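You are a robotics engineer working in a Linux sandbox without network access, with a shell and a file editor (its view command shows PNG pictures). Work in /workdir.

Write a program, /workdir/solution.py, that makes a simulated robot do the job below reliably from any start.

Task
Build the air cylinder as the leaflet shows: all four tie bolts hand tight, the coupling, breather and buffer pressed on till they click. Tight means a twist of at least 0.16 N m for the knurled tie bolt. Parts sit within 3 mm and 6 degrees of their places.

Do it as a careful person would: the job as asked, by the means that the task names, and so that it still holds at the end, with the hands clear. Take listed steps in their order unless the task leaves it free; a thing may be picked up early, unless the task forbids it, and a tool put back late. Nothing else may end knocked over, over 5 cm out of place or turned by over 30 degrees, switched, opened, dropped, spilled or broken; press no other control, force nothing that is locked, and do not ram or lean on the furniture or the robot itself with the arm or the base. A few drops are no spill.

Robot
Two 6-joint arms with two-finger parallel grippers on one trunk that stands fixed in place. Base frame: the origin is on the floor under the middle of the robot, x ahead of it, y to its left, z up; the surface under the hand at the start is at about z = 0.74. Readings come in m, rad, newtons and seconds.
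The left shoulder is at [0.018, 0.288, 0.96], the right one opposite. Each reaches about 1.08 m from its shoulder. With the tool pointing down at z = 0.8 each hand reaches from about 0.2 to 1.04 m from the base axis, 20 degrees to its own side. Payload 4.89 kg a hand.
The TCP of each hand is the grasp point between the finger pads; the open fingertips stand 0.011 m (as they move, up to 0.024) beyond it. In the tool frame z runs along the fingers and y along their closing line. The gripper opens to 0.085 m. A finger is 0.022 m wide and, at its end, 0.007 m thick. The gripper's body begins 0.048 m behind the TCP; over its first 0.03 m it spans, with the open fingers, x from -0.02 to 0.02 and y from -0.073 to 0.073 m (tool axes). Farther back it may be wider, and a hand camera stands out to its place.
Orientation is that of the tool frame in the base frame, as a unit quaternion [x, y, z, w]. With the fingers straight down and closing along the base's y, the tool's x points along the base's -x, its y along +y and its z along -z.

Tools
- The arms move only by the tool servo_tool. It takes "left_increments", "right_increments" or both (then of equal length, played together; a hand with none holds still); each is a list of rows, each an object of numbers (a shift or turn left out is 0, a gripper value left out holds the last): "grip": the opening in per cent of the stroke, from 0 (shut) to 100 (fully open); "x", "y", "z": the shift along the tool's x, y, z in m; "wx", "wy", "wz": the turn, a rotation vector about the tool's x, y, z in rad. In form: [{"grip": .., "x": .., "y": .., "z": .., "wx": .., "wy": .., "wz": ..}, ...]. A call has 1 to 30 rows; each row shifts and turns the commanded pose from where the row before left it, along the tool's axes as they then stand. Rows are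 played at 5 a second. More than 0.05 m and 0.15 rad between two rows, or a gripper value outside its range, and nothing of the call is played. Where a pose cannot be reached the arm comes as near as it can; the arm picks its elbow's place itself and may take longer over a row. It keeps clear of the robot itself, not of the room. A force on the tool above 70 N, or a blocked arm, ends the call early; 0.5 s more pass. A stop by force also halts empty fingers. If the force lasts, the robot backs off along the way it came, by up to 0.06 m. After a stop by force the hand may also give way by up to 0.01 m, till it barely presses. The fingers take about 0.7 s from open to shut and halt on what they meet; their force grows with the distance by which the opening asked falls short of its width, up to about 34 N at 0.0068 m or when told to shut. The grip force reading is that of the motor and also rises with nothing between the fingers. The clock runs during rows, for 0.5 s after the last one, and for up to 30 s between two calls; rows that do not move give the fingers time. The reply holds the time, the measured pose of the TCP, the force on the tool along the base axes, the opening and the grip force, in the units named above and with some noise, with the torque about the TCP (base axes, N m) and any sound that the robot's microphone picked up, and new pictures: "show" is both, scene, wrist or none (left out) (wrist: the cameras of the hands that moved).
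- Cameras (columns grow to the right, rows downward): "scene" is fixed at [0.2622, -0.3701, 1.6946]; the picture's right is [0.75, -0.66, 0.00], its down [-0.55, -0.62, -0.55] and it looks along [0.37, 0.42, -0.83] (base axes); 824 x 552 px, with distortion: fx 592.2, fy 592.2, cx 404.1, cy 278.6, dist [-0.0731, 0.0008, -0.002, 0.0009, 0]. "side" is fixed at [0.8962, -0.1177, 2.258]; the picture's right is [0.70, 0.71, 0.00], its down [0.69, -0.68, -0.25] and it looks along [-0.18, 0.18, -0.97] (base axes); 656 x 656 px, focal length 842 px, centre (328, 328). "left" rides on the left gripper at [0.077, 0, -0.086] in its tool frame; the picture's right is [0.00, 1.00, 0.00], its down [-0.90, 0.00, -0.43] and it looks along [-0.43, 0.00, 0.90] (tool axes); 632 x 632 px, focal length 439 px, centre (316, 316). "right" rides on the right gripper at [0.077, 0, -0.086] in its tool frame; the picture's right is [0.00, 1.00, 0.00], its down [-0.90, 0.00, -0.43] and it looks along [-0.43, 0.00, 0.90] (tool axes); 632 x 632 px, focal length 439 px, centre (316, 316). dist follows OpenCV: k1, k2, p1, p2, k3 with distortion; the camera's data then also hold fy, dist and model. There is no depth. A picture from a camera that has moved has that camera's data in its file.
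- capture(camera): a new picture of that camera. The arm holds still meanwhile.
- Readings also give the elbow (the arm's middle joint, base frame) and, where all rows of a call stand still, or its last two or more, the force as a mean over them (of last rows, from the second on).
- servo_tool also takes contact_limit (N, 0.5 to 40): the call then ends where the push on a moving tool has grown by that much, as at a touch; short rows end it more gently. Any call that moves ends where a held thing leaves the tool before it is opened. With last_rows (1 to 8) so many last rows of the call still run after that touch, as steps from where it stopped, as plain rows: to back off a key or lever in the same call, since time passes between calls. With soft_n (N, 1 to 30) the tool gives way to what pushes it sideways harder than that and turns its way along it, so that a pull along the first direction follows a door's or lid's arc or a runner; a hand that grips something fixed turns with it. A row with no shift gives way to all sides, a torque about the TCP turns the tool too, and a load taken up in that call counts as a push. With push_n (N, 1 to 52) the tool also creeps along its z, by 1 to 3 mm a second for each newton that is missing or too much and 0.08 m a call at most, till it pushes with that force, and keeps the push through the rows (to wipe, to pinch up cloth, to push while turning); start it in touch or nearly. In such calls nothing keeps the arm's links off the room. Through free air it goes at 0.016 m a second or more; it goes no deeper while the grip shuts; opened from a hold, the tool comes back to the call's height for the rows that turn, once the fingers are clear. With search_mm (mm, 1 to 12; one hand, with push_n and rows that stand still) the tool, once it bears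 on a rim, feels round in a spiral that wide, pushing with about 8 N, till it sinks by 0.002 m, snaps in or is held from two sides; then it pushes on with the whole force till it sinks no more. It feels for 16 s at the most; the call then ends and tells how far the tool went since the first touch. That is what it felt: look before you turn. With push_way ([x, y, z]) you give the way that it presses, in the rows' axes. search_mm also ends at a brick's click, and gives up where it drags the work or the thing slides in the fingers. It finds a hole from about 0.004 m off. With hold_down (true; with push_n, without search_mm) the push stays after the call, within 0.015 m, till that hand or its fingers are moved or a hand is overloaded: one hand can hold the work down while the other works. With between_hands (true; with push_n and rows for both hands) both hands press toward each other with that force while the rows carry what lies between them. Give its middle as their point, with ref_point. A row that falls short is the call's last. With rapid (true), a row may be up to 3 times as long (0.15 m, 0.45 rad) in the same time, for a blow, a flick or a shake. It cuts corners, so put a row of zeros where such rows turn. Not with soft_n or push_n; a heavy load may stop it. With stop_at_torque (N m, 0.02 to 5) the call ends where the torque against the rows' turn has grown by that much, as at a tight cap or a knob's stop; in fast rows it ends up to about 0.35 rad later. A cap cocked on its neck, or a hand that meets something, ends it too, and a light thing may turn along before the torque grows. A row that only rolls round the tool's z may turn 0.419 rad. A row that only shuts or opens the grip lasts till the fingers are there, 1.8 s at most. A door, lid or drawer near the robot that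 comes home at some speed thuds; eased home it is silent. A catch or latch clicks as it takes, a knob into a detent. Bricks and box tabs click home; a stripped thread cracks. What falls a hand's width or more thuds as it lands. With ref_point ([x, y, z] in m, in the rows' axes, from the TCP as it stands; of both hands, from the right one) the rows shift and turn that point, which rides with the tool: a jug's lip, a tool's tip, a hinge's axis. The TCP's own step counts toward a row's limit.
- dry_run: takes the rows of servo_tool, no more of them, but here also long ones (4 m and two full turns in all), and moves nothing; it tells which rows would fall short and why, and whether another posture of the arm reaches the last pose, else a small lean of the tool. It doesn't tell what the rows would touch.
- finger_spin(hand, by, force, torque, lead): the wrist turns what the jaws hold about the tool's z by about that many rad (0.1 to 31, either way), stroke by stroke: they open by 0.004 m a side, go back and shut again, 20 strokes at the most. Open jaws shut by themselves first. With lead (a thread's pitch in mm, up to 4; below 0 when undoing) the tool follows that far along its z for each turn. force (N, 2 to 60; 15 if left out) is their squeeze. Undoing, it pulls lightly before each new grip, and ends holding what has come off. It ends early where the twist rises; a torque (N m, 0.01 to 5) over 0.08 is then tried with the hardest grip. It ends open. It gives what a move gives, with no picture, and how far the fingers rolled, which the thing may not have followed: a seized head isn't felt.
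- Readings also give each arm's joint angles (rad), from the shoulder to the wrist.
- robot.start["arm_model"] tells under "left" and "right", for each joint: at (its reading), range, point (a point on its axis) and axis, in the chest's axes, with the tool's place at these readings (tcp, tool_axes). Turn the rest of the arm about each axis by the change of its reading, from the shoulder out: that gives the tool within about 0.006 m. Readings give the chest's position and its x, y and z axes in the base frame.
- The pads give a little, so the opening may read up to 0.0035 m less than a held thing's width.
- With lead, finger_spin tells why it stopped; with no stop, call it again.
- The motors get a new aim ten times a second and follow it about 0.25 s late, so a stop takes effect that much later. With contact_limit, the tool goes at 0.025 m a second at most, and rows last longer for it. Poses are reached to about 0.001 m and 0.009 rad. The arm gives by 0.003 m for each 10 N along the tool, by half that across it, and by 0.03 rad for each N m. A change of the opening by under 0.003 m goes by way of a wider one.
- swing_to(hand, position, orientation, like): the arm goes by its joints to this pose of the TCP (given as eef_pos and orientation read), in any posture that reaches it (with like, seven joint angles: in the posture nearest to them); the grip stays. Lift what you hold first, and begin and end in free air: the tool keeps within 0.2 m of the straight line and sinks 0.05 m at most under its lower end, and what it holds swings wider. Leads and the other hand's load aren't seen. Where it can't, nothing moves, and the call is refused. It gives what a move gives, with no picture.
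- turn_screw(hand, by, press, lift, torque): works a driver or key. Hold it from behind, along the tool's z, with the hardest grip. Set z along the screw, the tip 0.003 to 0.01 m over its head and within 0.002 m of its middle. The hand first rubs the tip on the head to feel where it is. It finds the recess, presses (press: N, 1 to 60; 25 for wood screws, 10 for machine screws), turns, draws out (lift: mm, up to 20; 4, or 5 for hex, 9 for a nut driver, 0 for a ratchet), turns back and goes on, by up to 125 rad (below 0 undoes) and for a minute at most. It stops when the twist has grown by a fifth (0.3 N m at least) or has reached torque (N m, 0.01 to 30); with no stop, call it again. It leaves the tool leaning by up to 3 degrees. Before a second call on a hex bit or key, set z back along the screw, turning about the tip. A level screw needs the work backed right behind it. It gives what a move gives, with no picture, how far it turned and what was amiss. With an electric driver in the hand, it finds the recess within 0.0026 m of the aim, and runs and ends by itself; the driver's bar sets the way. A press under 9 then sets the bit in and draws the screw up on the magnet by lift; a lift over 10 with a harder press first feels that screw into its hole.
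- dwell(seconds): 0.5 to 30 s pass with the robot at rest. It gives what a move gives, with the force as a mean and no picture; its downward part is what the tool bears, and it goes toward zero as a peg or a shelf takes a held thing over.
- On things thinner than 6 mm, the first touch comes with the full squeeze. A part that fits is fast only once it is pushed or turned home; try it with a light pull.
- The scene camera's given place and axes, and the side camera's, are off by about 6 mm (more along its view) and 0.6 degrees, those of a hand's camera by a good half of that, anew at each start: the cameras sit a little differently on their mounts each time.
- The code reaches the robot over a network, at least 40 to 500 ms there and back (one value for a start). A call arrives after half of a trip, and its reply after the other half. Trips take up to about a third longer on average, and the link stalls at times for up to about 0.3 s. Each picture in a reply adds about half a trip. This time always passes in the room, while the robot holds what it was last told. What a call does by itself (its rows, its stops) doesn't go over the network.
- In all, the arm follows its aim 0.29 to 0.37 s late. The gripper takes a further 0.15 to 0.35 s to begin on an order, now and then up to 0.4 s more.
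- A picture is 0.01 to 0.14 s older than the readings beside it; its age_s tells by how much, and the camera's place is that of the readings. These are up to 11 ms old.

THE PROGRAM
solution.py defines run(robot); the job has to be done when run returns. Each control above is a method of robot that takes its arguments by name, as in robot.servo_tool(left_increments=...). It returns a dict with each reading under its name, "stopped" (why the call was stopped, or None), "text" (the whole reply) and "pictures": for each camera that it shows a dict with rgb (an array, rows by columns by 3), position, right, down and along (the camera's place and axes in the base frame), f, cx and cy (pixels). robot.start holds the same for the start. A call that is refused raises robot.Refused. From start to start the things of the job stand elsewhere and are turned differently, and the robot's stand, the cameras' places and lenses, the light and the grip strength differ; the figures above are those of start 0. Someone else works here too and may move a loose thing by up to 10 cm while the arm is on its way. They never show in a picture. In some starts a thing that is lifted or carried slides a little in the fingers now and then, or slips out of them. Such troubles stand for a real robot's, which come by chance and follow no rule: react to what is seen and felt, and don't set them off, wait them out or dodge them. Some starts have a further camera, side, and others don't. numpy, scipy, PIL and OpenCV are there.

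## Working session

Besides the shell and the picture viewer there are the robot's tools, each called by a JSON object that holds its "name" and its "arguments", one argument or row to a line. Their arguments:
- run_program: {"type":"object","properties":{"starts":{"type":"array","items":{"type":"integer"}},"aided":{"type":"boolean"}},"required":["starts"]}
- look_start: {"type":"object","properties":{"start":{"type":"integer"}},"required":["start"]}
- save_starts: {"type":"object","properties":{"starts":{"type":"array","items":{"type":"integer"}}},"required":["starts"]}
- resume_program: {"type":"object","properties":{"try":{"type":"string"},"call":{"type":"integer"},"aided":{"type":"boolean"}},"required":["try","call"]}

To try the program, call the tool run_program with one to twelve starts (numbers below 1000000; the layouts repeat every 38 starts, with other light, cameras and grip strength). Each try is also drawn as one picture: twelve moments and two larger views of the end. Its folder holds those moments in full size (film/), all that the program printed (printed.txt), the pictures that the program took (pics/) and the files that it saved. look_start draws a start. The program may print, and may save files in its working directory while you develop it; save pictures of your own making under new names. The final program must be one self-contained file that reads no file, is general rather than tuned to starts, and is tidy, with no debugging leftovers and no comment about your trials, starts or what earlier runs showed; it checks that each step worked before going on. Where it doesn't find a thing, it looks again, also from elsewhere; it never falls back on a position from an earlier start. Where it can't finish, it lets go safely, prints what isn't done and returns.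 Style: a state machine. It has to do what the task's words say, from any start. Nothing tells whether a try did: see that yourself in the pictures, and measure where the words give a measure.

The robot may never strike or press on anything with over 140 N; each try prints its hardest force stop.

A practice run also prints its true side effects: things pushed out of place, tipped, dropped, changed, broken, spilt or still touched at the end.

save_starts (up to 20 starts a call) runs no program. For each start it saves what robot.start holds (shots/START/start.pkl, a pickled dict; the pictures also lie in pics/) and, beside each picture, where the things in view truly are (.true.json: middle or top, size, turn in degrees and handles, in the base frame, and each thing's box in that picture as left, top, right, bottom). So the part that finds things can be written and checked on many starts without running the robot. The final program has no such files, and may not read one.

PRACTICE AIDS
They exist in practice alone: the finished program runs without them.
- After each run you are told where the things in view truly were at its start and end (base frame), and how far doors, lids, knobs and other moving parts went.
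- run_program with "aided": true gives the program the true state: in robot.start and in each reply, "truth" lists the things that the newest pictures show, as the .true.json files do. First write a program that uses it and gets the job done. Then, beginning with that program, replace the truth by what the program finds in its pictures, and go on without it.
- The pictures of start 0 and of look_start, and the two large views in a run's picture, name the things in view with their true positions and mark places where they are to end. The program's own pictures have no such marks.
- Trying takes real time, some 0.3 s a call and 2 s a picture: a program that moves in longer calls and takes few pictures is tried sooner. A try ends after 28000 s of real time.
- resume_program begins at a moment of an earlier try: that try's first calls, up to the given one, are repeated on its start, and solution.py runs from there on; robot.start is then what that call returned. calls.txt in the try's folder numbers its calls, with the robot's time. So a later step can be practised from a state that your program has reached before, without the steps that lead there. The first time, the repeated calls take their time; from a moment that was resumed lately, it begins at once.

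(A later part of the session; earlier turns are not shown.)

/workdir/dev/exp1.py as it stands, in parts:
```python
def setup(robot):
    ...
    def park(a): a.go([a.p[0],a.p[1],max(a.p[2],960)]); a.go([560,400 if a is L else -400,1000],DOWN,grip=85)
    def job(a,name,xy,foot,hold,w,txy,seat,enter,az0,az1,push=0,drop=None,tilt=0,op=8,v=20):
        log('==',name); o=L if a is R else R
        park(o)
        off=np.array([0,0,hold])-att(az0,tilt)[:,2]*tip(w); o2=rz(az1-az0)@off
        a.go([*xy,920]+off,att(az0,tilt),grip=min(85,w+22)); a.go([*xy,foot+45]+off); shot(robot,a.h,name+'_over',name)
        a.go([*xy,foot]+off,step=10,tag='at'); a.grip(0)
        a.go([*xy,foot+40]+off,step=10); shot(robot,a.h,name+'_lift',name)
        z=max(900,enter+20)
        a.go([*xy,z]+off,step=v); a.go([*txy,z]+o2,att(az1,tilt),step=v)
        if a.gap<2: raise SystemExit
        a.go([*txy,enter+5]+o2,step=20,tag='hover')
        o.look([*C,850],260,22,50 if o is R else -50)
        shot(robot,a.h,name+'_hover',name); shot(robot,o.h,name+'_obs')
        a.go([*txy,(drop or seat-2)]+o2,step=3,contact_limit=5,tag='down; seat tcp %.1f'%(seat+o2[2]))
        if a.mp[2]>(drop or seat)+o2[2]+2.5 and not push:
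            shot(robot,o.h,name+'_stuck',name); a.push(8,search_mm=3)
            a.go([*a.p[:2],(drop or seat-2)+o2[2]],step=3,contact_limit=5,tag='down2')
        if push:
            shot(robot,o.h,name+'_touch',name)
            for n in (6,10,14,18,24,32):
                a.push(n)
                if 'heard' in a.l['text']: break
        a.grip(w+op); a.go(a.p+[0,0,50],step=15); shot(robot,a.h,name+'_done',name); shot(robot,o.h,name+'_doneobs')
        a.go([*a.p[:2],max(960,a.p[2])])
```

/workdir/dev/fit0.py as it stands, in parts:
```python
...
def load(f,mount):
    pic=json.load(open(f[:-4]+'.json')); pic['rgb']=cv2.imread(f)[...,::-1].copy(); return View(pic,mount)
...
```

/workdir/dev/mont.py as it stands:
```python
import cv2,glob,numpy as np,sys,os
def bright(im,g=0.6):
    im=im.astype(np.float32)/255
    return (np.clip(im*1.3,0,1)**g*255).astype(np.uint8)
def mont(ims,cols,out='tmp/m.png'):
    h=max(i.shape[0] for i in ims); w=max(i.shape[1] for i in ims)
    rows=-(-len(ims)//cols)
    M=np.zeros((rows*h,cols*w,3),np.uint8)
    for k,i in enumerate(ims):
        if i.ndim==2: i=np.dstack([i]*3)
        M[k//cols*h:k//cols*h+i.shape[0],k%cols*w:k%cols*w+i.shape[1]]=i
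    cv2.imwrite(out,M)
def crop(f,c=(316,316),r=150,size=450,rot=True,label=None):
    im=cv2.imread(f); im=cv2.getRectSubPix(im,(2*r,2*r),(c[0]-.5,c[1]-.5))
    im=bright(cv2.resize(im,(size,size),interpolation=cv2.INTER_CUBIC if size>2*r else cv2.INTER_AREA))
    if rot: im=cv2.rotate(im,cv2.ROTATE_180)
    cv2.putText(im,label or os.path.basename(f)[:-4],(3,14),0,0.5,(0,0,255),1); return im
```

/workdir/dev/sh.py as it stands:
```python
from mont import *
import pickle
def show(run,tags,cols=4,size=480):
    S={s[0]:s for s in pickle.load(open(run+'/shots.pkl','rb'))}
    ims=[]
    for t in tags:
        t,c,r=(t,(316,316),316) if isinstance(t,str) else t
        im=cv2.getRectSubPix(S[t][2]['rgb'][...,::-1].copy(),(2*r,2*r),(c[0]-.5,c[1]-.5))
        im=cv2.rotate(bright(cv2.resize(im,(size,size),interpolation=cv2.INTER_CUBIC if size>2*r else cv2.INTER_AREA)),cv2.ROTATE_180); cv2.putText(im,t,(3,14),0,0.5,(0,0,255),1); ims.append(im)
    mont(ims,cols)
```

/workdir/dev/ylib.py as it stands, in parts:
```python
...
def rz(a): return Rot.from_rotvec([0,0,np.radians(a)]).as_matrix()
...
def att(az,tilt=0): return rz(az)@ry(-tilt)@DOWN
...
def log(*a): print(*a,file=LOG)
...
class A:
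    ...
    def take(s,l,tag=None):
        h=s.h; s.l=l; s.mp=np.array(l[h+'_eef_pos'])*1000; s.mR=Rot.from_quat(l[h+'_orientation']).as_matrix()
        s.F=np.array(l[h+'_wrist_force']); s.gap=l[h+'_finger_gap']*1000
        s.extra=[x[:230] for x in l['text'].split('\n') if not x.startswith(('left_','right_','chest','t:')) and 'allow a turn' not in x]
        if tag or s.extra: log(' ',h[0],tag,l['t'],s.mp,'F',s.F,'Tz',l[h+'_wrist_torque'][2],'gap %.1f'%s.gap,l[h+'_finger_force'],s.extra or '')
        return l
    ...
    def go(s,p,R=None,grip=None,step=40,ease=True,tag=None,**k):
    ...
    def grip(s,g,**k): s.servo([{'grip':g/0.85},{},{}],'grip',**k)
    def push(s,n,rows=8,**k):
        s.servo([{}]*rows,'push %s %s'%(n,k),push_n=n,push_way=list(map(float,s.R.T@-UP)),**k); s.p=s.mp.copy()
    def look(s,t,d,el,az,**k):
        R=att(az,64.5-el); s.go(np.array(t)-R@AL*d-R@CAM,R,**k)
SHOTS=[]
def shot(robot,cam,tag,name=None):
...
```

{"name": "resume_program", "arguments": {
  "try": "007_start0",
  "call": 137,
  "aided": true
}}

```text
start 0: the program ran to its end; ended at 331 s after 13 calls; force stops 0; side effects: none; picture: runs/008_start0/film.png
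truly, at the start (base frame, m): cushion ring middle [0.692, -0.249, 0.766], turned -84.0 degrees; cylinder barrel middle [0.652, 0.037, 0.782], turned -165.0 degrees; piston middle [0.641, 0.288, 0.798], turned -4.0 degrees; stop tube middle [0.671, 0.462, 0.751], turned 80.0 degrees; return spring middle [0.675, 0.383, 0.767], turned 155.0 degrees; cylinder head middle [0.817, 0.457, 0.755], turned -24.0 degrees; rod bush middle [0.894, -0.043, 0.748], turned 3.0 degrees; knurled tie bolt middle [0.816, -0.161, 0.81], turned -96.0 degrees; knurled tie bolt middle [0.813, -0.211, 0.81], turned -96.0 degrees; knurled tie bolt middle [0.807, -0.263, 0.81], turned -96.0 degrees; knurled tie bolt middle [0.802, -0.311, 0.81], turned -96.0 degrees; inlet coupling middle [0.671, -0.051, 0.758], turned 125.0 degrees; breather middle [0.65, -0.378, 0.755], turned 5.0 degrees; rod buffer middle [0.766, -0.088, 0.748], turned -147.0 degrees; fittings board middle [0.689, -0.224, 0.754], turned -84.0 degrees; bolt stand middle [0.809, -0.237, 0.765], turned -96.0 degrees
truly, at the end (base frame, m): cushion ring middle [0.805, 0.05, 0.774], turned -45.0 degrees; cylinder barrel middle [0.805, 0.05, 0.808], turned -174.0 degrees; piston middle [0.805, 0.05, 0.835], turned -47.0 degrees; stop tube middle [0.805, 0.049, 0.802], turned 50.0 degrees; return spring middle [0.806, 0.048, 0.818], turned 132.0 degrees; cylinder head middle [0.815, 0.392, 0.755], turned -34.0 degrees; rod bush middle [0.894, -0.043, 0.748], turned 3.0 degrees; knurled tie bolt middle [0.816, -0.161, 0.81], turned -96.0 degrees; knurled tie bolt middle [0.813, -0.211, 0.81], turned -96.0 degrees; knurled tie bolt middle [0.807, -0.263, 0.81], turned -96.0 degrees; knurled tie bolt middle [0.802, -0.311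, 0.81], turned -96.0 degrees; inlet coupling middle [0.751, 0.05, 0.773], turned 160.0 degrees; breather middle [0.65, -0.378, 0.755], turned 5.0 degrees; rod buffer middle [0.766, -0.088, 0.748], turned -147.0 degrees; cylinder base middle [0.8, 0.05, 0.758], turned -90.0 degrees; fittings board middle [0.689, -0.224, 0.754], turned -84.0 degrees
```

```bash
cd /workdir; cat > lg <<'E'
#!/bin/bash
d=$(ls -d runs/* | tail -1); echo $d; cut -c1-330 $d/log.txt | sed 's/the force on the tool changed by as much as was asked; the commanded pose now lies on the row.s line, as far along as the tool got/CONTACT/'; tail -1 $d/calls.txt
E
chmod +x lg; ./lg
```

```text
runs/008_start0
== head
   truth head_over cylinder head [0.817, 0.457, 0.755] [0.74, 0.77] yaw -24.0 tilt 0
  l at 315.1 [815.7 456.8 781.9] F [-0.4  0.  -0.9] Tz -0.03 gap 58.7 0.1 
  l grip 317.0 [815.8 456.7 782. ] F [ 0.8 -1.4  0.2] Tz 0.04 gap 38.3 33.5 
   truth head_lift cylinder head [0.818, 0.457, 0.794] [0.779, 0.809] yaw -24.0 tilt 0
  l None 327.4 [813.1 345.6 955.7] F [-0.3 -0.5  0.6] Tz 0.0 gap 0.0 26.0 ['heard: thud', 'stopped in row 11 (left hand): the held thing left the tool; the commanded pose is now the measured one']
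   truth x cylinder head [0.815, 0.392, 0.755] [0.74, 0.77] yaw -34.0 tilt 0
150 330.6 s capture
```

```bash
cd /workdir; cat dev/ylib.py dev/exp1.py > solution.py; cat >> solution.py <<'E'
def run(robot):
    setup(robot)
    try:
        job(L,'head',(815,392),740,19.5,38,C,847,892,16,-40)
        job(R,'bush',(894,-43),740,14,25,C,865,892,20,40,tilt=8)
        a=R; park(L)
        log('== bolt'); t=20
        off=np.array([0,0,118])-att(0,t)[:,2]*24; o2=rz(40)@off
        a.go([816,-161,800]+off,att(0,t),grip=40); shot(robot,'right','bolt_over','bolt')
        a.go([816,-161,746]+off,step=10); a.grip(0); a.go([816,-161,810]+off,step=10,tag='lift'); shot(robot,'right','bolt_lift','bolt')
        a.go([816,-161,900]+off); H=C+[-31,-31]
        a.go([*H,900]+o2,att(40,t)); a.go([*H,872]+o2)
        L.look([*C,890],300,22,-50); shot(robot,'right','bolt_hover','bolt'); shot(robot,'left','bolt_obs','head')
    except SystemExit: shot(robot,'scene','x','head')
E
```

```text
(no output)
```

{"name": "resume_program", "arguments": {
  "try": "008_start0",
  "call": 150,
  "aided": true
}}

```text
start 0: the program ran to its end; ended at 363 s after 12 calls; force stops 0; side effects: none; picture: runs/009_start0/film.png
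truly, at the start (base frame, m): cushion ring middle [0.692, -0.249, 0.766], turned -84.0 degrees; cylinder barrel middle [0.652, 0.037, 0.782], turned -165.0 degrees; piston middle [0.641, 0.288, 0.798], turned -4.0 degrees; stop tube middle [0.671, 0.462, 0.751], turned 80.0 degrees; return spring middle [0.675, 0.383, 0.767], turned 155.0 degrees; cylinder head middle [0.817, 0.457, 0.755], turned -24.0 degrees; rod bush middle [0.894, -0.043, 0.748], turned 3.0 degrees; knurled tie bolt middle [0.816, -0.161, 0.81], turned -96.0 degrees; knurled tie bolt middle [0.813, -0.211, 0.81], turned -96.0 degrees; knurled tie bolt middle [0.807, -0.263, 0.81], turned -96.0 degrees; knurled tie bolt middle [0.802, -0.311, 0.81], turned -96.0 degrees; inlet coupling middle [0.671, -0.051, 0.758], turned 125.0 degrees; breather middle [0.65, -0.378, 0.755], turned 5.0 degrees; rod buffer middle [0.766, -0.088, 0.748], turned -147.0 degrees; fittings board middle [0.689, -0.224, 0.754], turned -84.0 degrees; bolt stand middle [0.809, -0.237, 0.765], turned -96.0 degrees
truly, at the end (base frame, m): cylinder barrel middle [0.805, 0.05, 0.808], turned -174.0 degrees; piston middle [0.805, 0.05, 0.835], turned -47.0 degrees; return spring middle [0.806, 0.048, 0.818], turned 132.0 degrees; cylinder head middle [0.727, 0.274, 0.755], turned -32.0 degrees; rod bush middle [0.894, -0.043, 0.748], turned 3.0 degrees; knurled tie bolt middle [0.816, -0.161, 0.81], turned -96.0 degrees; knurled tie bolt middle [0.813, -0.211, 0.81], turned -96.0 degrees; knurled tie bolt middle [0.807, -0.263, 0.81], turned -96.0 degrees; knurled tie bolt middle [0.802, -0.311, 0.81], turned -96.0 degrees; inlet coupling middle [0.751, 0.05, 0.773], turned 160.0 degrees; breather middle [0.65, -0.378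, 0.755], turned 5.0 degrees; rod buffer middle [0.766, -0.088, 0.748], turned -147.0 degrees; cylinder base middle [0.8, 0.05, 0.758], turned -90.0 degrees; leaflet middle [1.083, 0.042, 0.873], turned -107.0 degrees; fittings board middle [0.689, -0.224, 0.754], turned -84.0 degrees; bolt stand middle [0.809, -0.237, 0.765], turned -96.0 degrees
```

```bash
cd /workdir; ./lg; python3 -c "
import sys; sys.path.insert(0,'dev')
from sh import *
c=((316,370),130)
show(sorted(glob.glob('runs/*'))[-1],['head_hover',('head_obs',(316,380),130),('head_doneobs',(316,340),130),('bush_done',(316,300),130),'bolt_hover','bolt_obs'],3,600)"
```

```text
runs/009_start0
  l None 334.5 [806.2  50.3 954.3] F [ 0.1 -0.3 -2.2] Tz -0.03 gap 37.8 33.7 ['taken']
  r None 334.5 [ 562.2 -401.7  999.8] F [0.2 0.3 0. ] Tz 0.0 gap 85.1 0.1 ['taken']
== head
   truth head_over cylinder head [0.727, 0.274, 0.755] [0.74, 0.77] yaw -32.0 tilt 0
  l at 347.7 [814.6 391.1 782.6] F [-0.2 -0.1 -0.8] Tz 0.0 gap 59.7 0.1 
  l grip 349.8 [814.6 391.1 782.8] F [ 0.   0.1 -0.3] Tz -0.01 gap 0.0 26.9 
   truth head_lift cylinder head [0.727, 0.274, 0.755] [0.74, 0.77] yaw -32.0 tilt 0
   truth x cylinder head [0.727, 0.274, 0.755] [0.74, 0.77] yaw -32.0 tilt 0
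162 362.4 s captureTraceback (most recent call last):
  File "<string>", line 5, in <module>
    show(sorted(glob.glob('runs/*'))[-1],['head_hover',('head_obs',(316,380),130),('head_doneobs',(316,340),130),('bush_done',(316,300),130),'bolt_hover','bolt_obs'],3,600)
    ~~~~^^^^^^^^^^^^^^^^^^^^^^^^^^^^^^^^^^^^^^^^^^^^^^^^^^^^^^^^^^^^^^^^^^^^^^^^^^^^^^^^^^^^^^^^^^^^^^^^^^^^^^^^^^^^^^^^^^^^^^^^^^^^^^^^^^^^^^^^^^^^^^^^^^^^^^^^^^^^^^^^^^^^
  File "/workdir/dev/sh.py", line 8, in show
    im=cv2.getRectSubPix(S[t][2]['rgb'][...,::-1].copy(),(2*r,2*r),(c[0]-.5,c[1]-.5))
                         ~^^^
KeyError: 'head_hover'
```

View /workdir/tmp/m.png

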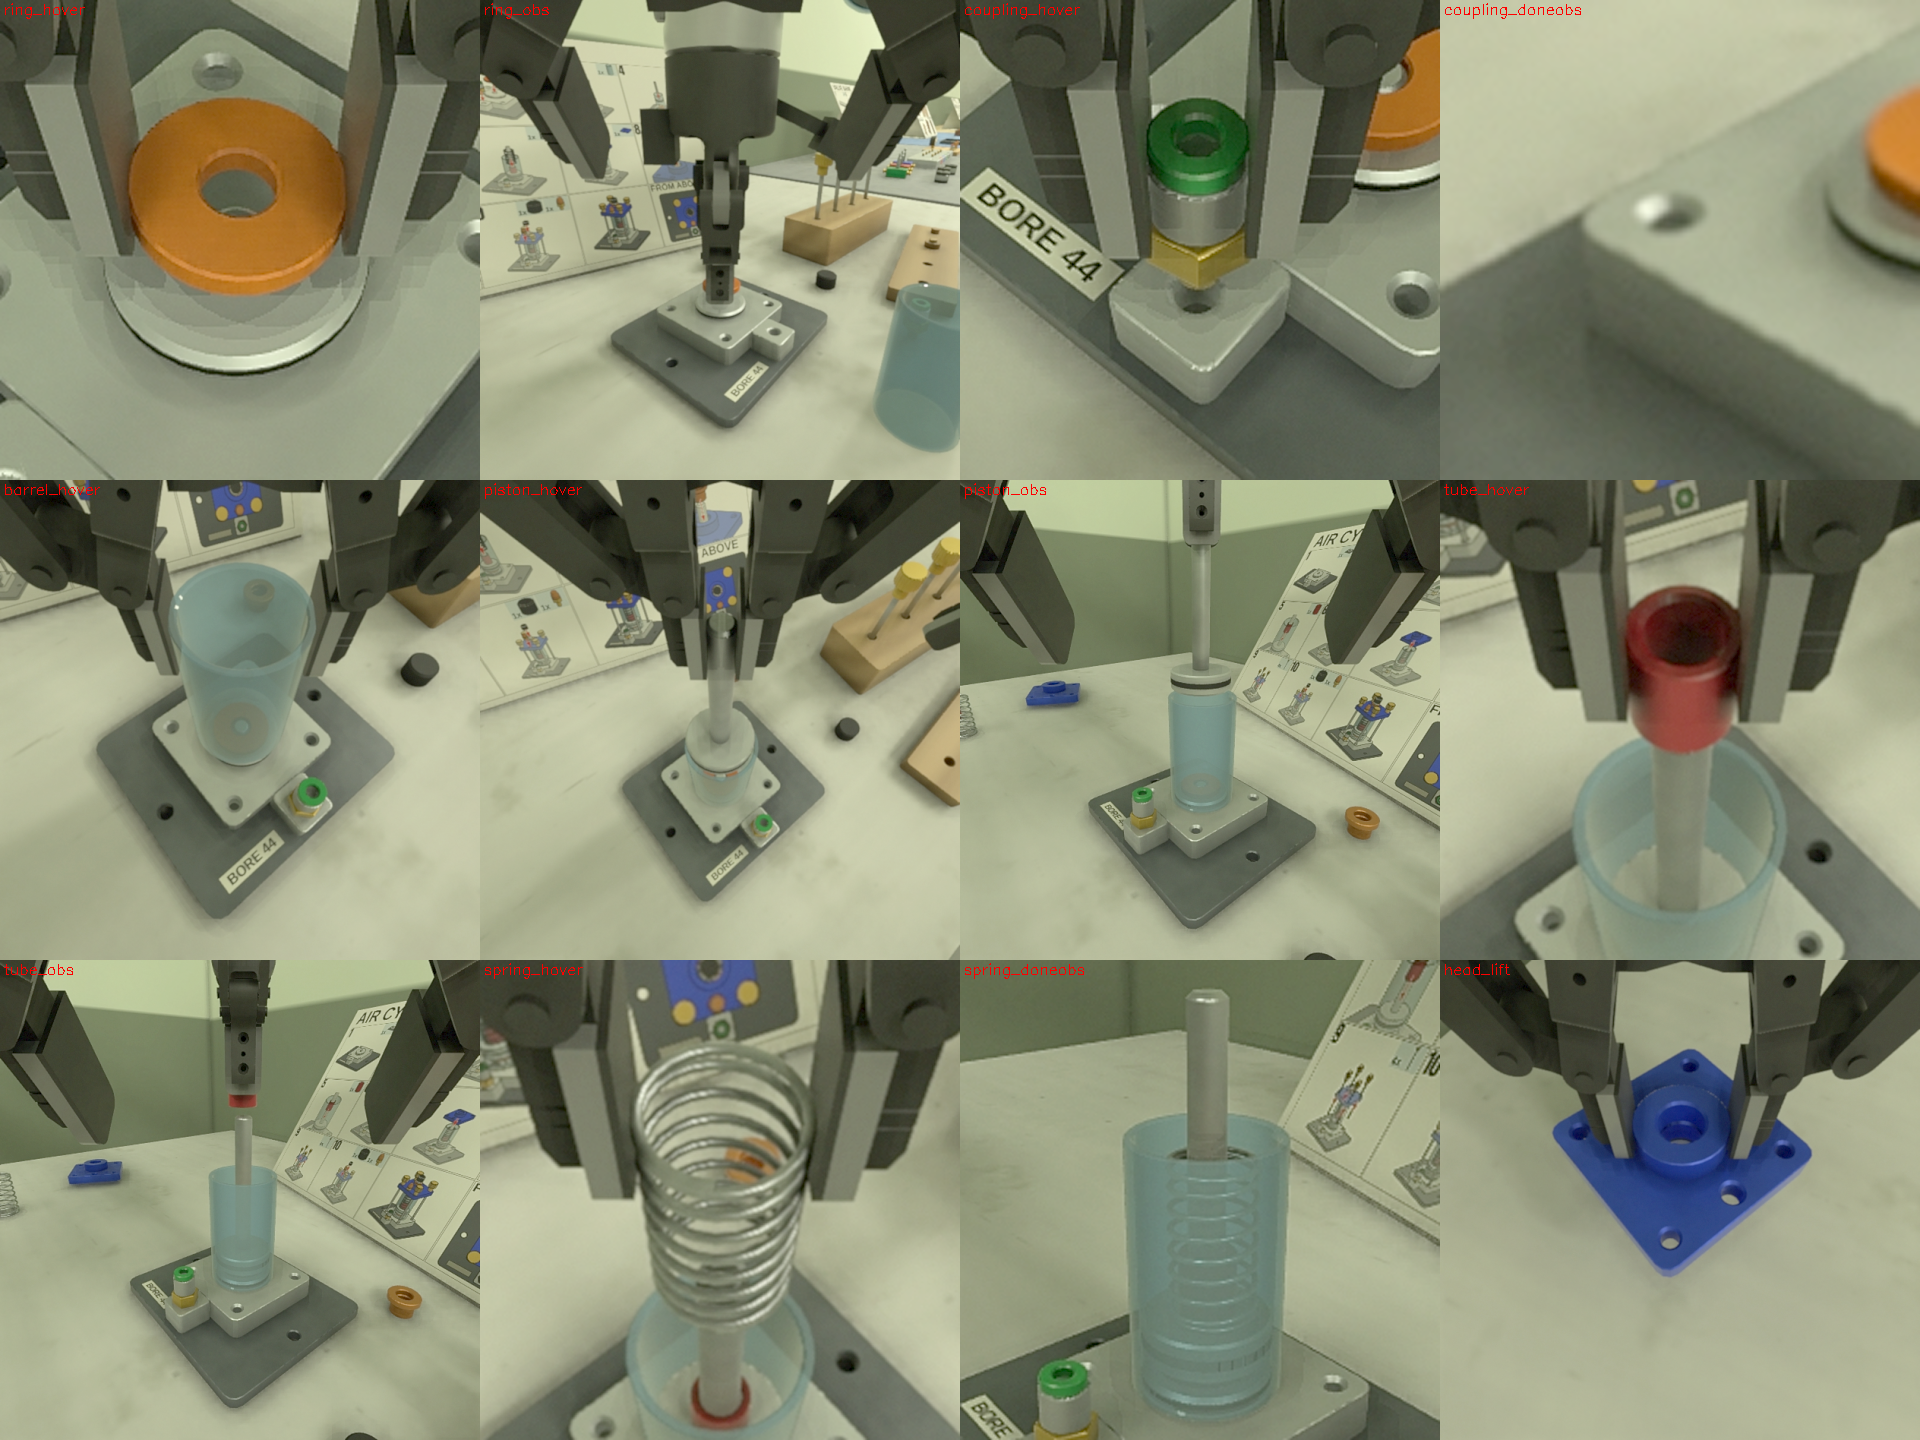

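```bash
cd /workdir; rm tmp/m.png; python3 - <<'E'
s=open('dev/exp1.py').read()
s=s.replace("""        park(o)
        off=""","""        park(o)
        if xy is None:
            t=(shot(robot,'side','find',name) or shot(robot,'scene','find',name))[0]; xy=np.array(t['centre'][:2])*1000
            if name=='head': az0=az1+t['yaw']+90
        off=""")
s=s.replace("""        a.go([*xy,920]""","""        if not held: a.go([*xy,920]""").replace("        a.go([*xy,foot]+off,","        if not held: a.go([*xy,foot]+off,").replace("        a.go([*xy,foot+40]","        if not held: a.go([*xy,foot+40]").replace("v=20)","v=20,held=False)")
open('dev/exp1.py','w').write(s)
E
cat dev/ylib.py dev/exp1.py > solution.py; cat >> solution.py <<'E'
def run(robot):
    setup(robot)
    try:
        job(L,'head',C if L.gap>5 else None,740,19.5,38,C,847,892,16,-40,held=L.gap>5)
        job(R,'bush',(894,-43),740,14,25,C,865,892,20,40,tilt=8)
        a=R; park(L)
        log('== bolt'); t=20
        off=np.array([0,0,118])-att(0,t)[:,2]*24; o2=rz(40)@off
        a.go([816,-161,800]+off,att(0,t),grip=40); shot(robot,'right','bolt_over','bolt')
        a.go([816,-161,746]+off,step=10); a.grip(0); a.go([816,-161,810]+off,step=10,tag='lift'); shot(robot,'right','bolt_lift','bolt')
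        a.go([816,-161,900]+off); H=C+[-31,-31]
        a.go([*H,900]+o2,att(40,t)); a.go([*H,872]+o2,tag='hover')
        L.look([*C,890],300,22,-50); shot(robot,'right','bolt_hover','bolt'); shot(robot,'left','bolt_obs','head')
    except SystemExit: shot(robot,'scene','x','head')
E
```

```text
(no output)
```

{"name": "resume_program", "arguments": {
  "try": "008_start0",
  "call": 150,
  "aided": true
}}

```text
start 0: the program ran to its end; ended at 438 s after 49 calls; force stops 0; side effects: cy bolt0 is still touched; picture: runs/010_start0/film.png
truly, at the start (base frame, m): cushion ring middle [0.692, -0.249, 0.766], turned -84.0 degrees; cylinder barrel middle [0.652, 0.037, 0.782], turned -165.0 degrees; piston middle [0.641, 0.288, 0.798], turned -4.0 degrees; stop tube middle [0.671, 0.462, 0.751], turned 80.0 degrees; return spring middle [0.675, 0.383, 0.767], turned 155.0 degrees; cylinder head middle [0.817, 0.457, 0.755], turned -24.0 degrees; rod bush middle [0.894, -0.043, 0.748], turned 3.0 degrees; knurled tie bolt middle [0.816, -0.161, 0.81], turned -96.0 degrees; knurled tie bolt middle [0.813, -0.211, 0.81], turned -96.0 degrees; knurled tie bolt middle [0.807, -0.263, 0.81], turned -96.0 degrees; knurled tie bolt middle [0.802, -0.311, 0.81], turned -96.0 degrees; inlet coupling middle [0.671, -0.051, 0.758], turned 125.0 degrees; breather middle [0.65, -0.378, 0.755], turned 5.0 degrees; rod buffer middle [0.766, -0.088, 0.748], turned -147.0 degrees; fittings board middle [0.689, -0.224, 0.754], turned -84.0 degrees; bolt stand middle [0.809, -0.237, 0.765], turned -96.0 degrees
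truly, at the end (base frame, m): cylinder barrel middle [0.805, 0.049, 0.808], turned -174.0 degrees; piston middle [0.805, 0.05, 0.835], turned -47.0 degrees; cylinder head middle [0.805, 0.049, 0.86], turned -91.0 degrees; rod bush middle [0.805, 0.049, 0.871], turned 23.0 degrees; knurled tie bolt middle [0.775, 0.019, 0.934], turned -56.0 degrees; knurled tie bolt middle [0.813, -0.211, 0.81], turned -96.0 degrees; knurled tie bolt middle [0.807, -0.263, 0.81], turned -96.0 degrees; knurled tie bolt middle [0.802, -0.311, 0.81], turned -96.0 degrees; inlet coupling middle [0.751, 0.05, 0.773], turned 160.0 degrees; breather middle [0.65, -0.378, 0.755], turned 5.0 degrees; rod buffer middle [0.766, -0.088, 0.748], turned -147.0 degrees; cylinder base middle [0.8, 0.05, 0.758], turned -90.0 degrees; bolt stand middle [0.809, -0.237, 0.765], turned -96.0 degrees; fittings board middle [0.689, -0.224, 0.754], turned -84.0 degrees; leaflet middle [1.083, 0.042, 0.873], turned -107.0 degrees
```

```bash
cd /workdir; ./lg; python3 -c "
import sys; sys.path.insert(0,'dev')
from sh import *
c=((316,370),130)
show(sorted(glob.glob('runs/*'))[-1],['head_hover',('head_obs',(316,380),130),('head_doneobs',(316,340),130),('bush_done',(316,300),130),'bolt_hover','bolt_obs'],3,520)"
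```

```text
runs/010_start0
  l None 334.5 [806.2  50.3 954.3] F [ 0.1 -0.3 -2.2] Tz -0.03 gap 37.8 33.7 ['taken']
  r None 334.5 [ 562.2 -401.7  999.8] F [0.2 0.3 0. ] Tz 0.0 gap 85.1 0.1 ['taken']
== head
  l hover 342.7 [803.9  50.1 939.8] F [ 0.4 -0.2 -2.4] Tz 0.0 gap 37.8 33.8 
   truth head_hover cylinder head [0.805, 0.05, 0.913] [0.898, 0.928] yaw -90.0 tilt 0
  l down; seat tcp 889.2 352.2 [804.5  49.1 888.2] F [ 0.3  0.6 -2.2] Tz 0.04 gap 37.8 33.5 
  l grip 354.1 [804.4  49.3 887.9] F [ 0.4 -0.7  0.4] Tz -0.02 gap 46.0 0.0 
   truth head_done cylinder head [0.805, 0.049, 0.86] [0.845, 0.875] yaw -91.0 tilt 0
== bush
   truth bush_over rod bush [0.894, -0.043, 0.748] [0.74, 0.757] yaw 3.0 tilt 0
  r at 375.3 [891.4 -44.  776.8] F [-0.7  1.6  0.5] Tz 0.02 gap 47.3 0.2 
  r grip 377.3 [891.  -44.5 777.1] F [0.1 0.5 0. ] Tz 0.03 gap 24.7 33.5 
   truth bush_lift rod bush [0.893, -0.043, 0.79] [0.781, 0.798] yaw 3.0 tilt 0
  r hover 389.8 [802.9  46.9 934.9] F [-0.2 -0.4 -0.9] Tz -0.02 gap 24.7 33.2 
   truth bush_hover rod bush [0.805, 0.049, 0.907] [0.898, 0.915] yaw 23.0 tilt 0
  r down; seat tcp 902.6 397.7 [803.1  47.3 900.2] F [ 0.3 -0.5  1. ] Tz 0.02 gap 24.7 34.1 
  r grip 399.5 [803.1  47.3 900.2] F [ 0.1 -0.4  0.3] Tz 0.02 gap 32.5 0.0 
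   truth bush_done rod bush [0.805, 0.049, 0.871] [0.863, 0.88] yaw 23.0 tilt 0
== bolt
   truth bolt_over knurled tie bolt [0.816, -0.161, 0.81] [0.746, 0.874] yaw -96.0 tilt 1
   truth bolt_over knurled tie bolt [0.813, -0.211, 0.81] [0.746, 0.874] yaw -96.0 tilt 1
   truth bolt_over knurled tie bolt [0.807, -0.263, 0.81] [0.746, 0.874] yaw -96.0 tilt 1
   truth bolt_over knurled tie bolt [0.802, -0.311, 0.81] [0.746, 0.874] yaw -96.0 tilt 1
  r grip 420.9 [ 806.8 -160.9  887.4] F [-1.3  0.2 -0.4] Tz 0.02 gap 21.9 33.8 
  r lift 424.2 [ 806.4 -161.   951.1] F [-0.3  0.2 -0.8] Tz 0.02 gap 21.9 33.8 
   truth bolt_lift knurled tie bolt [0.816, -0.162, 0.874] [0.809, 0.938] yaw -96.0 tilt 1
   truth bolt_lift knurled tie bolt [0.813, -0.211, 0.81] [0.746, 0.874] yaw -96.0 tilt 1
   truth bolt_lift knurled tie bolt [0.807, -0.263, 0.81] [0.746, 0.874] yaw -96.0 tilt 1
   truth bolt_lift knurled tie bolt [0.802, -0.311, 0.81] [0.746, 0.874] yaw -96.0 tilt 1
  r hover 433.0 [ 767.    12.7 1011.8] F [-0.2  0.  -0.6] Tz -0.03 gap 21.9 33.8 
   truth bolt_hover knurled tie bolt [0.775, 0.019, 0.934] [0.87, 0.999] yaw -56.0 tilt 1
   truth bolt_hover knurled tie bolt [0.813, -0.211, 0.81] [0.746, 0.874] yaw -96.0 tilt 1
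   truth bolt_hover knurled tie bolt [0.807, -0.263, 0.81] [0.746, 0.874] yaw -96.0 tilt 1
   truth bolt_hover knurled tie bolt [0.802, -0.311, 0.81] [0.746, 0.874] yaw -96.0 tilt 1
   truth bolt_obs cylinder head [0.805, 0.049, 0.86] [0.845, 0.875] yaw -91.0 tilt 0
199 437.5 s capture
```

View /workdir/tmp/m.png

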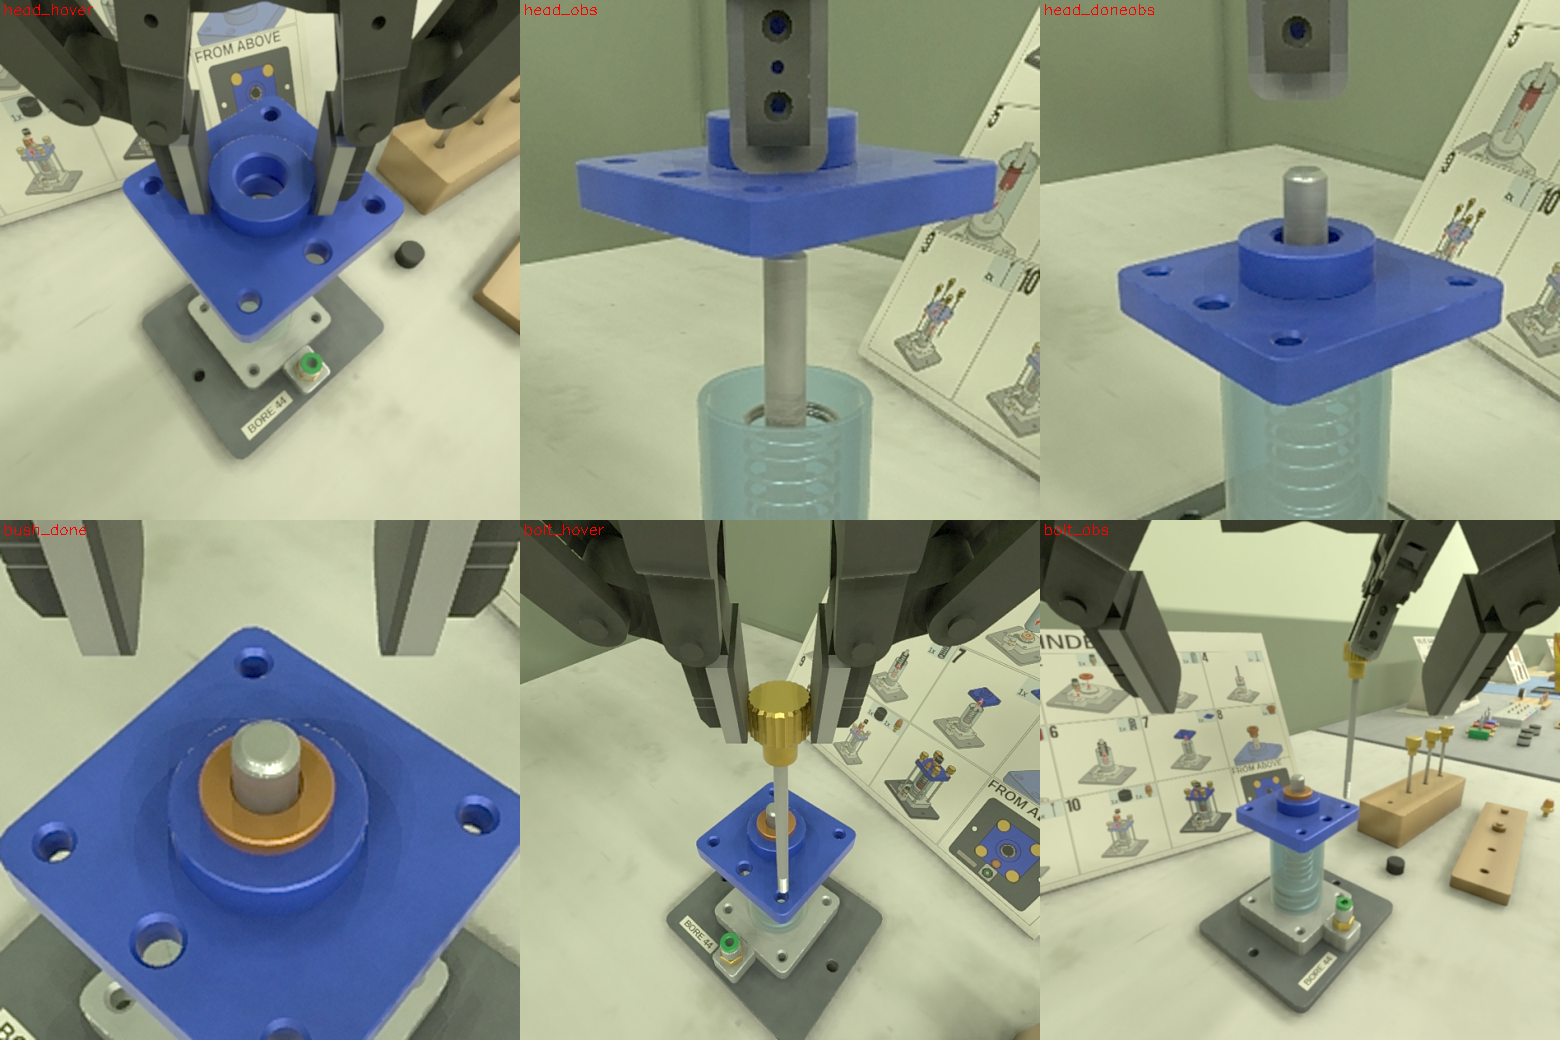

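```bash
cd /workdir; rm tmp/m.png; cat dev/ylib.py dev/exp1.py > solution.py; cat >> solution.py <<'E'
def run(robot):
    setup(robot)
    a=R; t=20; C[1]=49.5
    off=np.array([0,0,118])-att(0,t)[:,2]*24; o2=rz(40)@off
    def tr(cam,tag,H):
        shot(robot,cam,tag)
        for x in SHOTS[-1][3]:
            if 'bolt' in x['name'] and np.linalg.norm(np.array(x['centre'][:2])*1000-H)<15: log('   truth',tag,x)
    for i,(src,H) in enumerate([(None,(-31,-31)),((813,-211),(-31,31))]):
        H=C+H
        if src:
            park(L)
            a.go([*src,900]+off,att(0,t),grip=40);a.go([*src,746]+off,step=20); a.grip(0); a.go([*src,810]+off,step=10,tag='lift')
            a.go([*src,900]+off); a.go([*H,900]+o2,att(40,t)); a.go([*H,872]+o2,tag='hover')
            L.look([*C,890],300,22,-50)
        for k in range(4):
            a.go([*a.p[:2],760+o2[2]],step=4,contact_limit=3,tag='down tip at %.1f'%o2[2]); tr('left',f'b{i}down{k}',H)
            if a.mp[2]-o2[2]<764.5 or k==3: break
            a.push(4,search_mm=3); tr('left',f'b{i}s{k}',H)
            if a.mp[2]-o2[2]<770: break
        a.grip(34); a.go(a.p+[0,0,50]); tr('left',f'b{i}rel',H)
        a.go([*H,950],att(0 if i==0 else 90)); a.go([*H,881+24],step=10,tag='spinpos')
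        for k in range(8):
            a.take(robot.finger_spin(hand='right',by=6.28 if i==0 else 31,lead=1.0,torque=0.22),'spin'); tr('left',f'b{i}spin{k}',H)
            log(a.l['right_joint angles'])
            if 'twist' in a.l['text'] or 'tight' in a.l['text']: break
        a.p,a.R=a.mp.copy(),a.mR.copy(); a.go(a.p+[0,0,50])
E
```

```text
(no output)
```

{"name": "resume_program", "arguments": {
  "try": "010_start0",
  "call": 199,
  "aided": true
}}

```text
start 0: the program ran to its end; ended at 721 s after 52 calls; force stops 0; side effects: none; picture: runs/011_start0/film.png
truly, at the start (base frame, m): cushion ring middle [0.692, -0.249, 0.766], turned -84.0 degrees; cylinder barrel middle [0.652, 0.037, 0.782], turned -165.0 degrees; piston middle [0.641, 0.288, 0.798], turned -4.0 degrees; stop tube middle [0.671, 0.462, 0.751], turned 80.0 degrees; return spring middle [0.675, 0.383, 0.767], turned 155.0 degrees; cylinder head middle [0.817, 0.457, 0.755], turned -24.0 degrees; rod bush middle [0.894, -0.043, 0.748], turned 3.0 degrees; knurled tie bolt middle [0.816, -0.161, 0.81], turned -96.0 degrees; knurled tie bolt middle [0.813, -0.211, 0.81], turned -96.0 degrees; knurled tie bolt middle [0.807, -0.263, 0.81], turned -96.0 degrees; knurled tie bolt middle [0.802, -0.311, 0.81], turned -96.0 degrees; inlet coupling middle [0.671, -0.051, 0.758], turned 125.0 degrees; breather middle [0.65, -0.378, 0.755], turned 5.0 degrees; rod buffer middle [0.766, -0.088, 0.748], turned -147.0 degrees; fittings board middle [0.689, -0.224, 0.754], turned -84.0 degrees; bolt stand middle [0.809, -0.237, 0.765], turned -96.0 degrees
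truly, at the end (base frame, m): cylinder barrel middle [0.804, 0.05, 0.808], turned -173.0 degrees; piston middle [0.803, 0.049, 0.835], turned -49.0 degrees; cylinder head middle [0.804, 0.049, 0.863], turned -90.0 degrees; rod bush middle [0.803, 0.048, 0.875], turned 22.0 degrees; knurled tie bolt middle [0.774, 0.02, 0.823], turned 147.0 degrees; knurled tie bolt middle [0.774, 0.08, 0.829], turned -63.0 degrees; knurled tie bolt middle [0.807, -0.263, 0.81], turned -96.0 degrees; knurled tie bolt middle [0.802, -0.311, 0.81], turned -96.0 degrees; inlet coupling middle [0.75, 0.049, 0.773], turned 160.0 degrees; breather middle [0.65, -0.378, 0.755], turned 5.0 degrees; rod buffer middle [0.766, -0.088, 0.748], turned -147.0 degrees; cylinder base middle [0.799, 0.05, 0.758], turned -90.0 degrees; leaflet middle [1.083, 0.042, 0.873], turned -107.0 degrees; bolt stand middle [0.809, -0.237, 0.765], turned -96.0 degrees; fittings board middle [0.689, -0.224, 0.754], turned -84.0 degrees
```

```bash
cd /workdir; ./lg | sed "s/'name': 'knurled tie bolt', //; s/'size': \[0.022, 0.022, 0.128\], //"
```

```text
runs/011_start0
  l None 437.5 [699.3 174.1 991.2] F [-0.8 -0.1  0. ] Tz 0.02 gap 85.2 0.1 ['taken']
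  r None 437.5 [ 766.7   12.6 1012.1] F [-0.1  0.7 -0.2] Tz 0.02 gap 22.3 34.3 ['taken']
  r down tip at 140.6 444.1 [767.6  13.5 906.6] F [ 5.2  2.6 -1.5] Tz 0.01 gap 22.3 34.0 ["stopped in row 28 (right hand): CONTACT"]
   truth b0down0 {'centre': [0.775, 0.02, 0.829], 'yaw': -56.0, 'tilt': 0, 'foot_top_z': [0.765, 0.893]}
  r push 4 {'search_mm': 3} 448.4 [768.   13.6 906.5] F [-0.7  0.2  0.4] Tz -0.01 gap 22.3 34.0 ['the right tool went since the first touch: [0.0008, 0.0001, -0.0001]', 'stopped in row 8 (right hand): it sank and bears again, or is held from two sides; the commanded pose is now the measured one']
   truth b0s0 {'centre': [0.775, 0.02, 0.829], 'yaw': -57.0, 'tilt': 0, 'foot_top_z': [0.765, 0.893]}
  r grip 450.7 [768.   13.6 906.5] F [-0.3 -0.1  0.3] Tz 0.0 gap 33.6 0.1 
   truth b0rel {'centre': [0.775, 0.02, 0.829], 'yaw': -57.0, 'tilt': 0, 'foot_top_z': [0.765, 0.893]}
  r spinpos 459.9 [774.2  17.7 905.1] F [-0.6  0.   0.7] Tz -0.02 gap 33.6 0.0 
  r spin 488.8 [774.3  19.5 904.9] F [ 1.  -0.6  0.1] Tz 0.03 gap 32.7 0.1 ['fingers rolled: 6.283', 'strokes: 4']
   truth b0spin0 {'centre': [0.775, 0.02, 0.828], 'yaw': -56.0, 'tilt': 0, 'foot_top_z': [0.764, 0.892]}
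[0.389, 0.93, 0.0, 0.813, 1.747, 1.564, 0.389]
  r spin 518.0 [775.1  19.5 903.4] F [0.1 0.2 0.6] Tz -0.03 gap 32.7 0.1 ['fingers rolled: 6.283', 'strokes: 4']
   truth b0spin1 {'centre': [0.775, 0.02, 0.827], 'yaw': -56.0, 'tilt': 0, 'foot_top_z': [0.763, 0.891]}
[0.389, 0.932, 0.0, 0.815, 1.752, 1.566, 0.384]
  r spin 547.0 [775.5  19.2 902.6] F [-0.3 -0.1  0.3] Tz 0.02 gap 32.7 0.0 ['fingers rolled: 6.283', 'strokes: 4']
   truth b0spin2 {'centre': [0.775, 0.02, 0.826], 'yaw': -56.0, 'tilt': 0, 'foot_top_z': [0.762, 0.89]}
[0.386, 0.93, 0.0, 0.82, 1.758, 1.559, 0.382]
  r spin 576.4 [774.7  19.1 901.5] F [ 0.  -0.2 -0.4] Tz -0.01 gap 32.7 0.0 ['fingers rolled: 6.283', 'strokes: 4']
   truth b0spin3 {'centre': [0.775, 0.02, 0.825], 'yaw': -56.0, 'tilt': 0, 'foot_top_z': [0.761, 0.889]}
[0.384, 0.934, 0.0, 0.815, 1.747, 1.55, 0.377]
  r spin 605.7 [774.4  18.8 901. ] F [-0.5  0.1  0.4] Tz -0.03 gap 32.7 0.0 ['fingers rolled: 6.283', 'strokes: 4']
   truth b0spin4 {'centre': [0.775, 0.02, 0.824], 'yaw': -56.0, 'tilt': 0, 'foot_top_z': [0.76, 0.888]}
[0.38, 0.927, 0.0, 0.831, 1.763, 1.538, 0.375]
  r spin 631.2 [775.2  19.  900.9] F [ 0.   0.3 -0.5] Tz 0.02 gap 32.7 0.1 ['fingers rolled: 2.409', 'strokes: 4', 'stopped: the twist at the wrist rose to the torque asked for']
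   truth b0spin5 {'centre': [0.775, 0.02, 0.823], 'yaw': 144.0, 'tilt': 0, 'foot_top_z': [0.759, 0.887]}
[0.38, 0.932, 0.0, 0.822, 1.756, 1.538, 0.014]
  r grip 648.4 [ 804.7 -211.1  887. ] F [ 0.9 -0.1  0.8] Tz 0.0 gap 22.1 34.0 
  r lift 651.6 [ 805.9 -211.2  949.8] F [-0.5  0.5 -0.2] Tz 0.0 gap 22.1 33.5 
  r hover 660.4 [ 767.6   75.2 1012.8] F [ 0.   0.6 -1.3] Tz 0.0 gap 22.1 33.5 
  r down tip at 140.6 666.6 [768.2  75.3 989. ] F [ 0.4 -0.3 -0.9] Tz -0.01 gap 22.1 33.6 ["stopped in row 8 (right hand): CONTACT"]
   truth b1down0 {'centre': [0.775, 0.08, 0.912], 'yaw': -56.0, 'tilt': 1, 'foot_top_z': [0.848, 0.976]}
  r push 4 {'search_mm': 3} 672.4 [767.8  74.2 978.6] F [-0.1 -0.1  1. ] Tz 0.0 gap 21.6 34.1 ['the right tool went since the first touch: [-0.0005, -0.0016, -0.0102]', 'stopped in row 8 (right hand): it sank and bears again, or is held from two sides; the commanded pose is now the measured one']
   truth b1s0 {'centre': [0.775, 0.08, 0.902], 'yaw': -57.0, 'tilt': 0, 'foot_top_z': [0.838, 0.966]}
  r down tip at 140.6 674.1 [767.8  74.  978. ] F [ 0.4  0.2 -1.6] Tz -0.01 gap 21.6 33.2 ["stopped in row 2 (right hand): CONTACT"]
   truth b1down1 {'centre': [0.775, 0.08, 0.901], 'yaw': -57.0, 'tilt': 0, 'foot_top_z': [0.837, 0.965]}
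  r push 4 {'search_mm': 3} 686.0 [767.8  71.8 918.7] F [0.2 0.5 0.2] Tz -0.02 gap 21.6 33.7 ['the right tool went since the first touch: [-0.0009, -0.0027, -0.0594]']
   truth b1s1 {'centre': [0.776, 0.08, 0.841], 'yaw': -58.0, 'tilt': 3, 'foot_top_z': [0.777, 0.906]}
  r down tip at 140.6 688.0 [767.1  72.3 907.5] F [ 2.3  3.7 -4.5] Tz 0.01 gap 21.6 34.3 ["stopped in row 5 (right hand): CONTACT"]
   truth b1down2 {'centre': [0.776, 0.082, 0.831], 'yaw': -58.0, 'tilt': 4, 'foot_top_z': [0.766, 0.896]}
  r push 4 {'search_mm': 3} 694.4 [767.   73.7 906. ] F [-0.2  0.2  0.4] Tz 0.03 gap 21.6 33.8 ['the right tool went since the first touch: [0.0003, 0.0012, -0.0017]', 'stopped in row 8 (right hand): it sank and bears again, or is held from two sides; the commanded pose is now the measured one']
   truth b1s2 {'centre': [0.774, 0.08, 0.829], 'yaw': -57.0, 'tilt': 0, 'foot_top_z': [0.765, 0.893]}
  r grip 696.6 [767.   73.7 906. ] F [ 1.1 -0.2  0.7] Tz 0.02 gap 33.8 0.0 
   truth b1rel {'centre': [0.774, 0.08, 0.829], 'yaw': -57.0, 'tilt': 0, 'foot_top_z': [0.765, 0.893]}
  r spinpos 706.0 [773.5  80.8 905.1] F [ 0.2  0.1 -0.2] Tz -0.02 gap 33.8 0.0 
  r spin 718.5 [773.8  80.7 905.3] F [-1.1 -0.2  0. ] Tz -0.03 gap 32.5 0.1 ['fingers rolled: 0.017', 'strokes: 2', 'stopped: the twist at the wrist rose to the torque asked for']
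   truth b1spin0 {'centre': [0.774, 0.08, 0.829], 'yaw': -63.0, 'tilt': 0, 'foot_top_z': [0.765, 0.893]}
[0.459, 1.054, 0.0, 0.574, 1.634, 1.58, -0.972]
251 721.3 s servo_tool
```

```bash
cd /workdir; python3 -c "
import sys; sys.path.insert(0,'dev')
from sh import *
d=sorted(glob.glob('runs/*'))[-1]
for s in pickle.load(open(d+'/shots.pkl','rb')):
    print(s[0],[(t['name'][-4:],t['centre'],t['yaw'],t['tilt']) for t in s[3] if t['name'][-4:] in ('head','base','bush')])
c=((316,290),110)
show(d,[(t,*c) for t in('b0rel','b0spin5','b1down1','b1down2','b1rel','b1spin0')],3,500)"; grep -n -E '^(20[0-9]|21[0-9]) ' runs/011_start0/calls.txt | tr '\n' ';'
```

```text
b0down0 [('head', [0.805, 0.049, 0.86], -90.0, 0), ('bush', [0.805, 0.049, 0.872], 23.0, 0), ('base', [0.8, 0.05, 0.758], -90.0, 0)]
b0s0 [('head', [0.805, 0.049, 0.86], -90.0, 0), ('bush', [0.805, 0.049, 0.871], 23.0, 0), ('base', [0.8, 0.05, 0.758], -90.0, 0)]
b0rel [('head', [0.805, 0.049, 0.86], -90.0, 0), ('bush', [0.805, 0.049, 0.871], 23.0, 0), ('base', [0.8, 0.05, 0.758], -90.0, 0)]
b0spin0 [('head', [0.805, 0.049, 0.86], -90.0, 0), ('bush', [0.805, 0.049, 0.871], 23.0, 0), ('base', [0.8, 0.05, 0.758], -90.0, 0)]
b0spin1 [('head', [0.805, 0.049, 0.86], -90.0, 0), ('bush', [0.805, 0.049, 0.871], 23.0, 0), ('base', [0.8, 0.05, 0.758], -90.0, 0)]
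b0spin2 [('head', [0.805, 0.049, 0.86], -91.0, 0), ('bush', [0.805, 0.049, 0.871], 23.0, 0), ('base', [0.8, 0.049, 0.758], -90.0, 0)]
b0spin3 [('head', [0.805, 0.049, 0.86], -91.0, 0), ('bush', [0.805, 0.049, 0.872], 23.0, 0), ('base', [0.8, 0.049, 0.758], -90.0, 0)]
b0spin4 [('head', [0.805, 0.049, 0.862], -90.0, 5), ('bush', [0.804, 0.048, 0.874], 23.0, 3), ('base', [0.8, 0.049, 0.758], -90.0, 0)]
b0spin5 [('head', [0.805, 0.049, 0.863], -91.0, 7), ('bush', [0.804, 0.048, 0.875], 22.0, 3), ('base', [0.8, 0.049, 0.758], -90.0, 0)]
b1down0 [('head', [0.805, 0.049, 0.863], -91.0, 7), ('bush', [0.804, 0.048, 0.875], 22.0, 3), ('base', [0.8, 0.049, 0.758], -90.0, 0)]
b1s0 [('head', [0.805, 0.049, 0.863], -91.0, 7), ('bush', [0.804, 0.048, 0.875], 22.0, 3), ('base', [0.8, 0.049, 0.758], -90.0, 0)]
b1down1 [('head', [0.805, 0.049, 0.863], -91.0, 7), ('bush', [0.804, 0.048, 0.875], 22.0, 3), ('base', [0.8, 0.049, 0.758], -90.0, 0)]
b1s1 [('head', [0.805, 0.049, 0.863], -91.0, 7), ('bush', [0.804, 0.048, 0.875], 22.0, 3), ('base', [0.8, 0.049, 0.758], -90.0, 0)]
b1down2 [('head', [0.804, 0.049, 0.863], -91.0, 7), ('bush', [0.803, 0.048, 0.875], 22.0, 3), ('base', [0.799, 0.05, 0.758], -90.0, 0)]
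b1s2 [('head', [0.804, 0.049, 0.863], -90.0, 7), ('bush', [0.803, 0.048, 0.875], 22.0, 3), ('base', [0.799, 0.05, 0.758], -90.0, 0)]
b1rel [('head', [0.804, 0.049, 0.863], -90.0, 7), ('bush', [0.803, 0.048, 0.875], 22.0, 3), ('base', [0.799, 0.05, 0.758], -90.0, 0)]
b1spin0 [('head', [0.804, 0.049, 0.863], -90.0, 7), ('bush', [0.803, 0.048, 0.875], 22.0, 3), ('base', [0.799, 0.05, 0.758], -90.0, 0)]
200:200 444.1 s servo_tool;201:201 444.4 s capture;202:202 448.4 s servo_tool;203:203 448.7 s capture;204:204 450.7 s servo_tool;205:205 453.2 s servo_tool;206:206 453.4 s capture;207:207 457.0 s servo_tool;208:208 459.9 s servo_tool;209:209 488.8 s finger_spin;210:210 489.1 s capture;211:211 518.0 s finger_spin;212:212 518.2 s capture;213:213 547.0 s finger_spin;214:214 547.3 s capture;215:215 576.4 s finger_spin;216:216 576.6 s capture;217:217 605.7 s finger_spin;218:218 606.0 s capture;219:219 631.2 s finger_spin;
```

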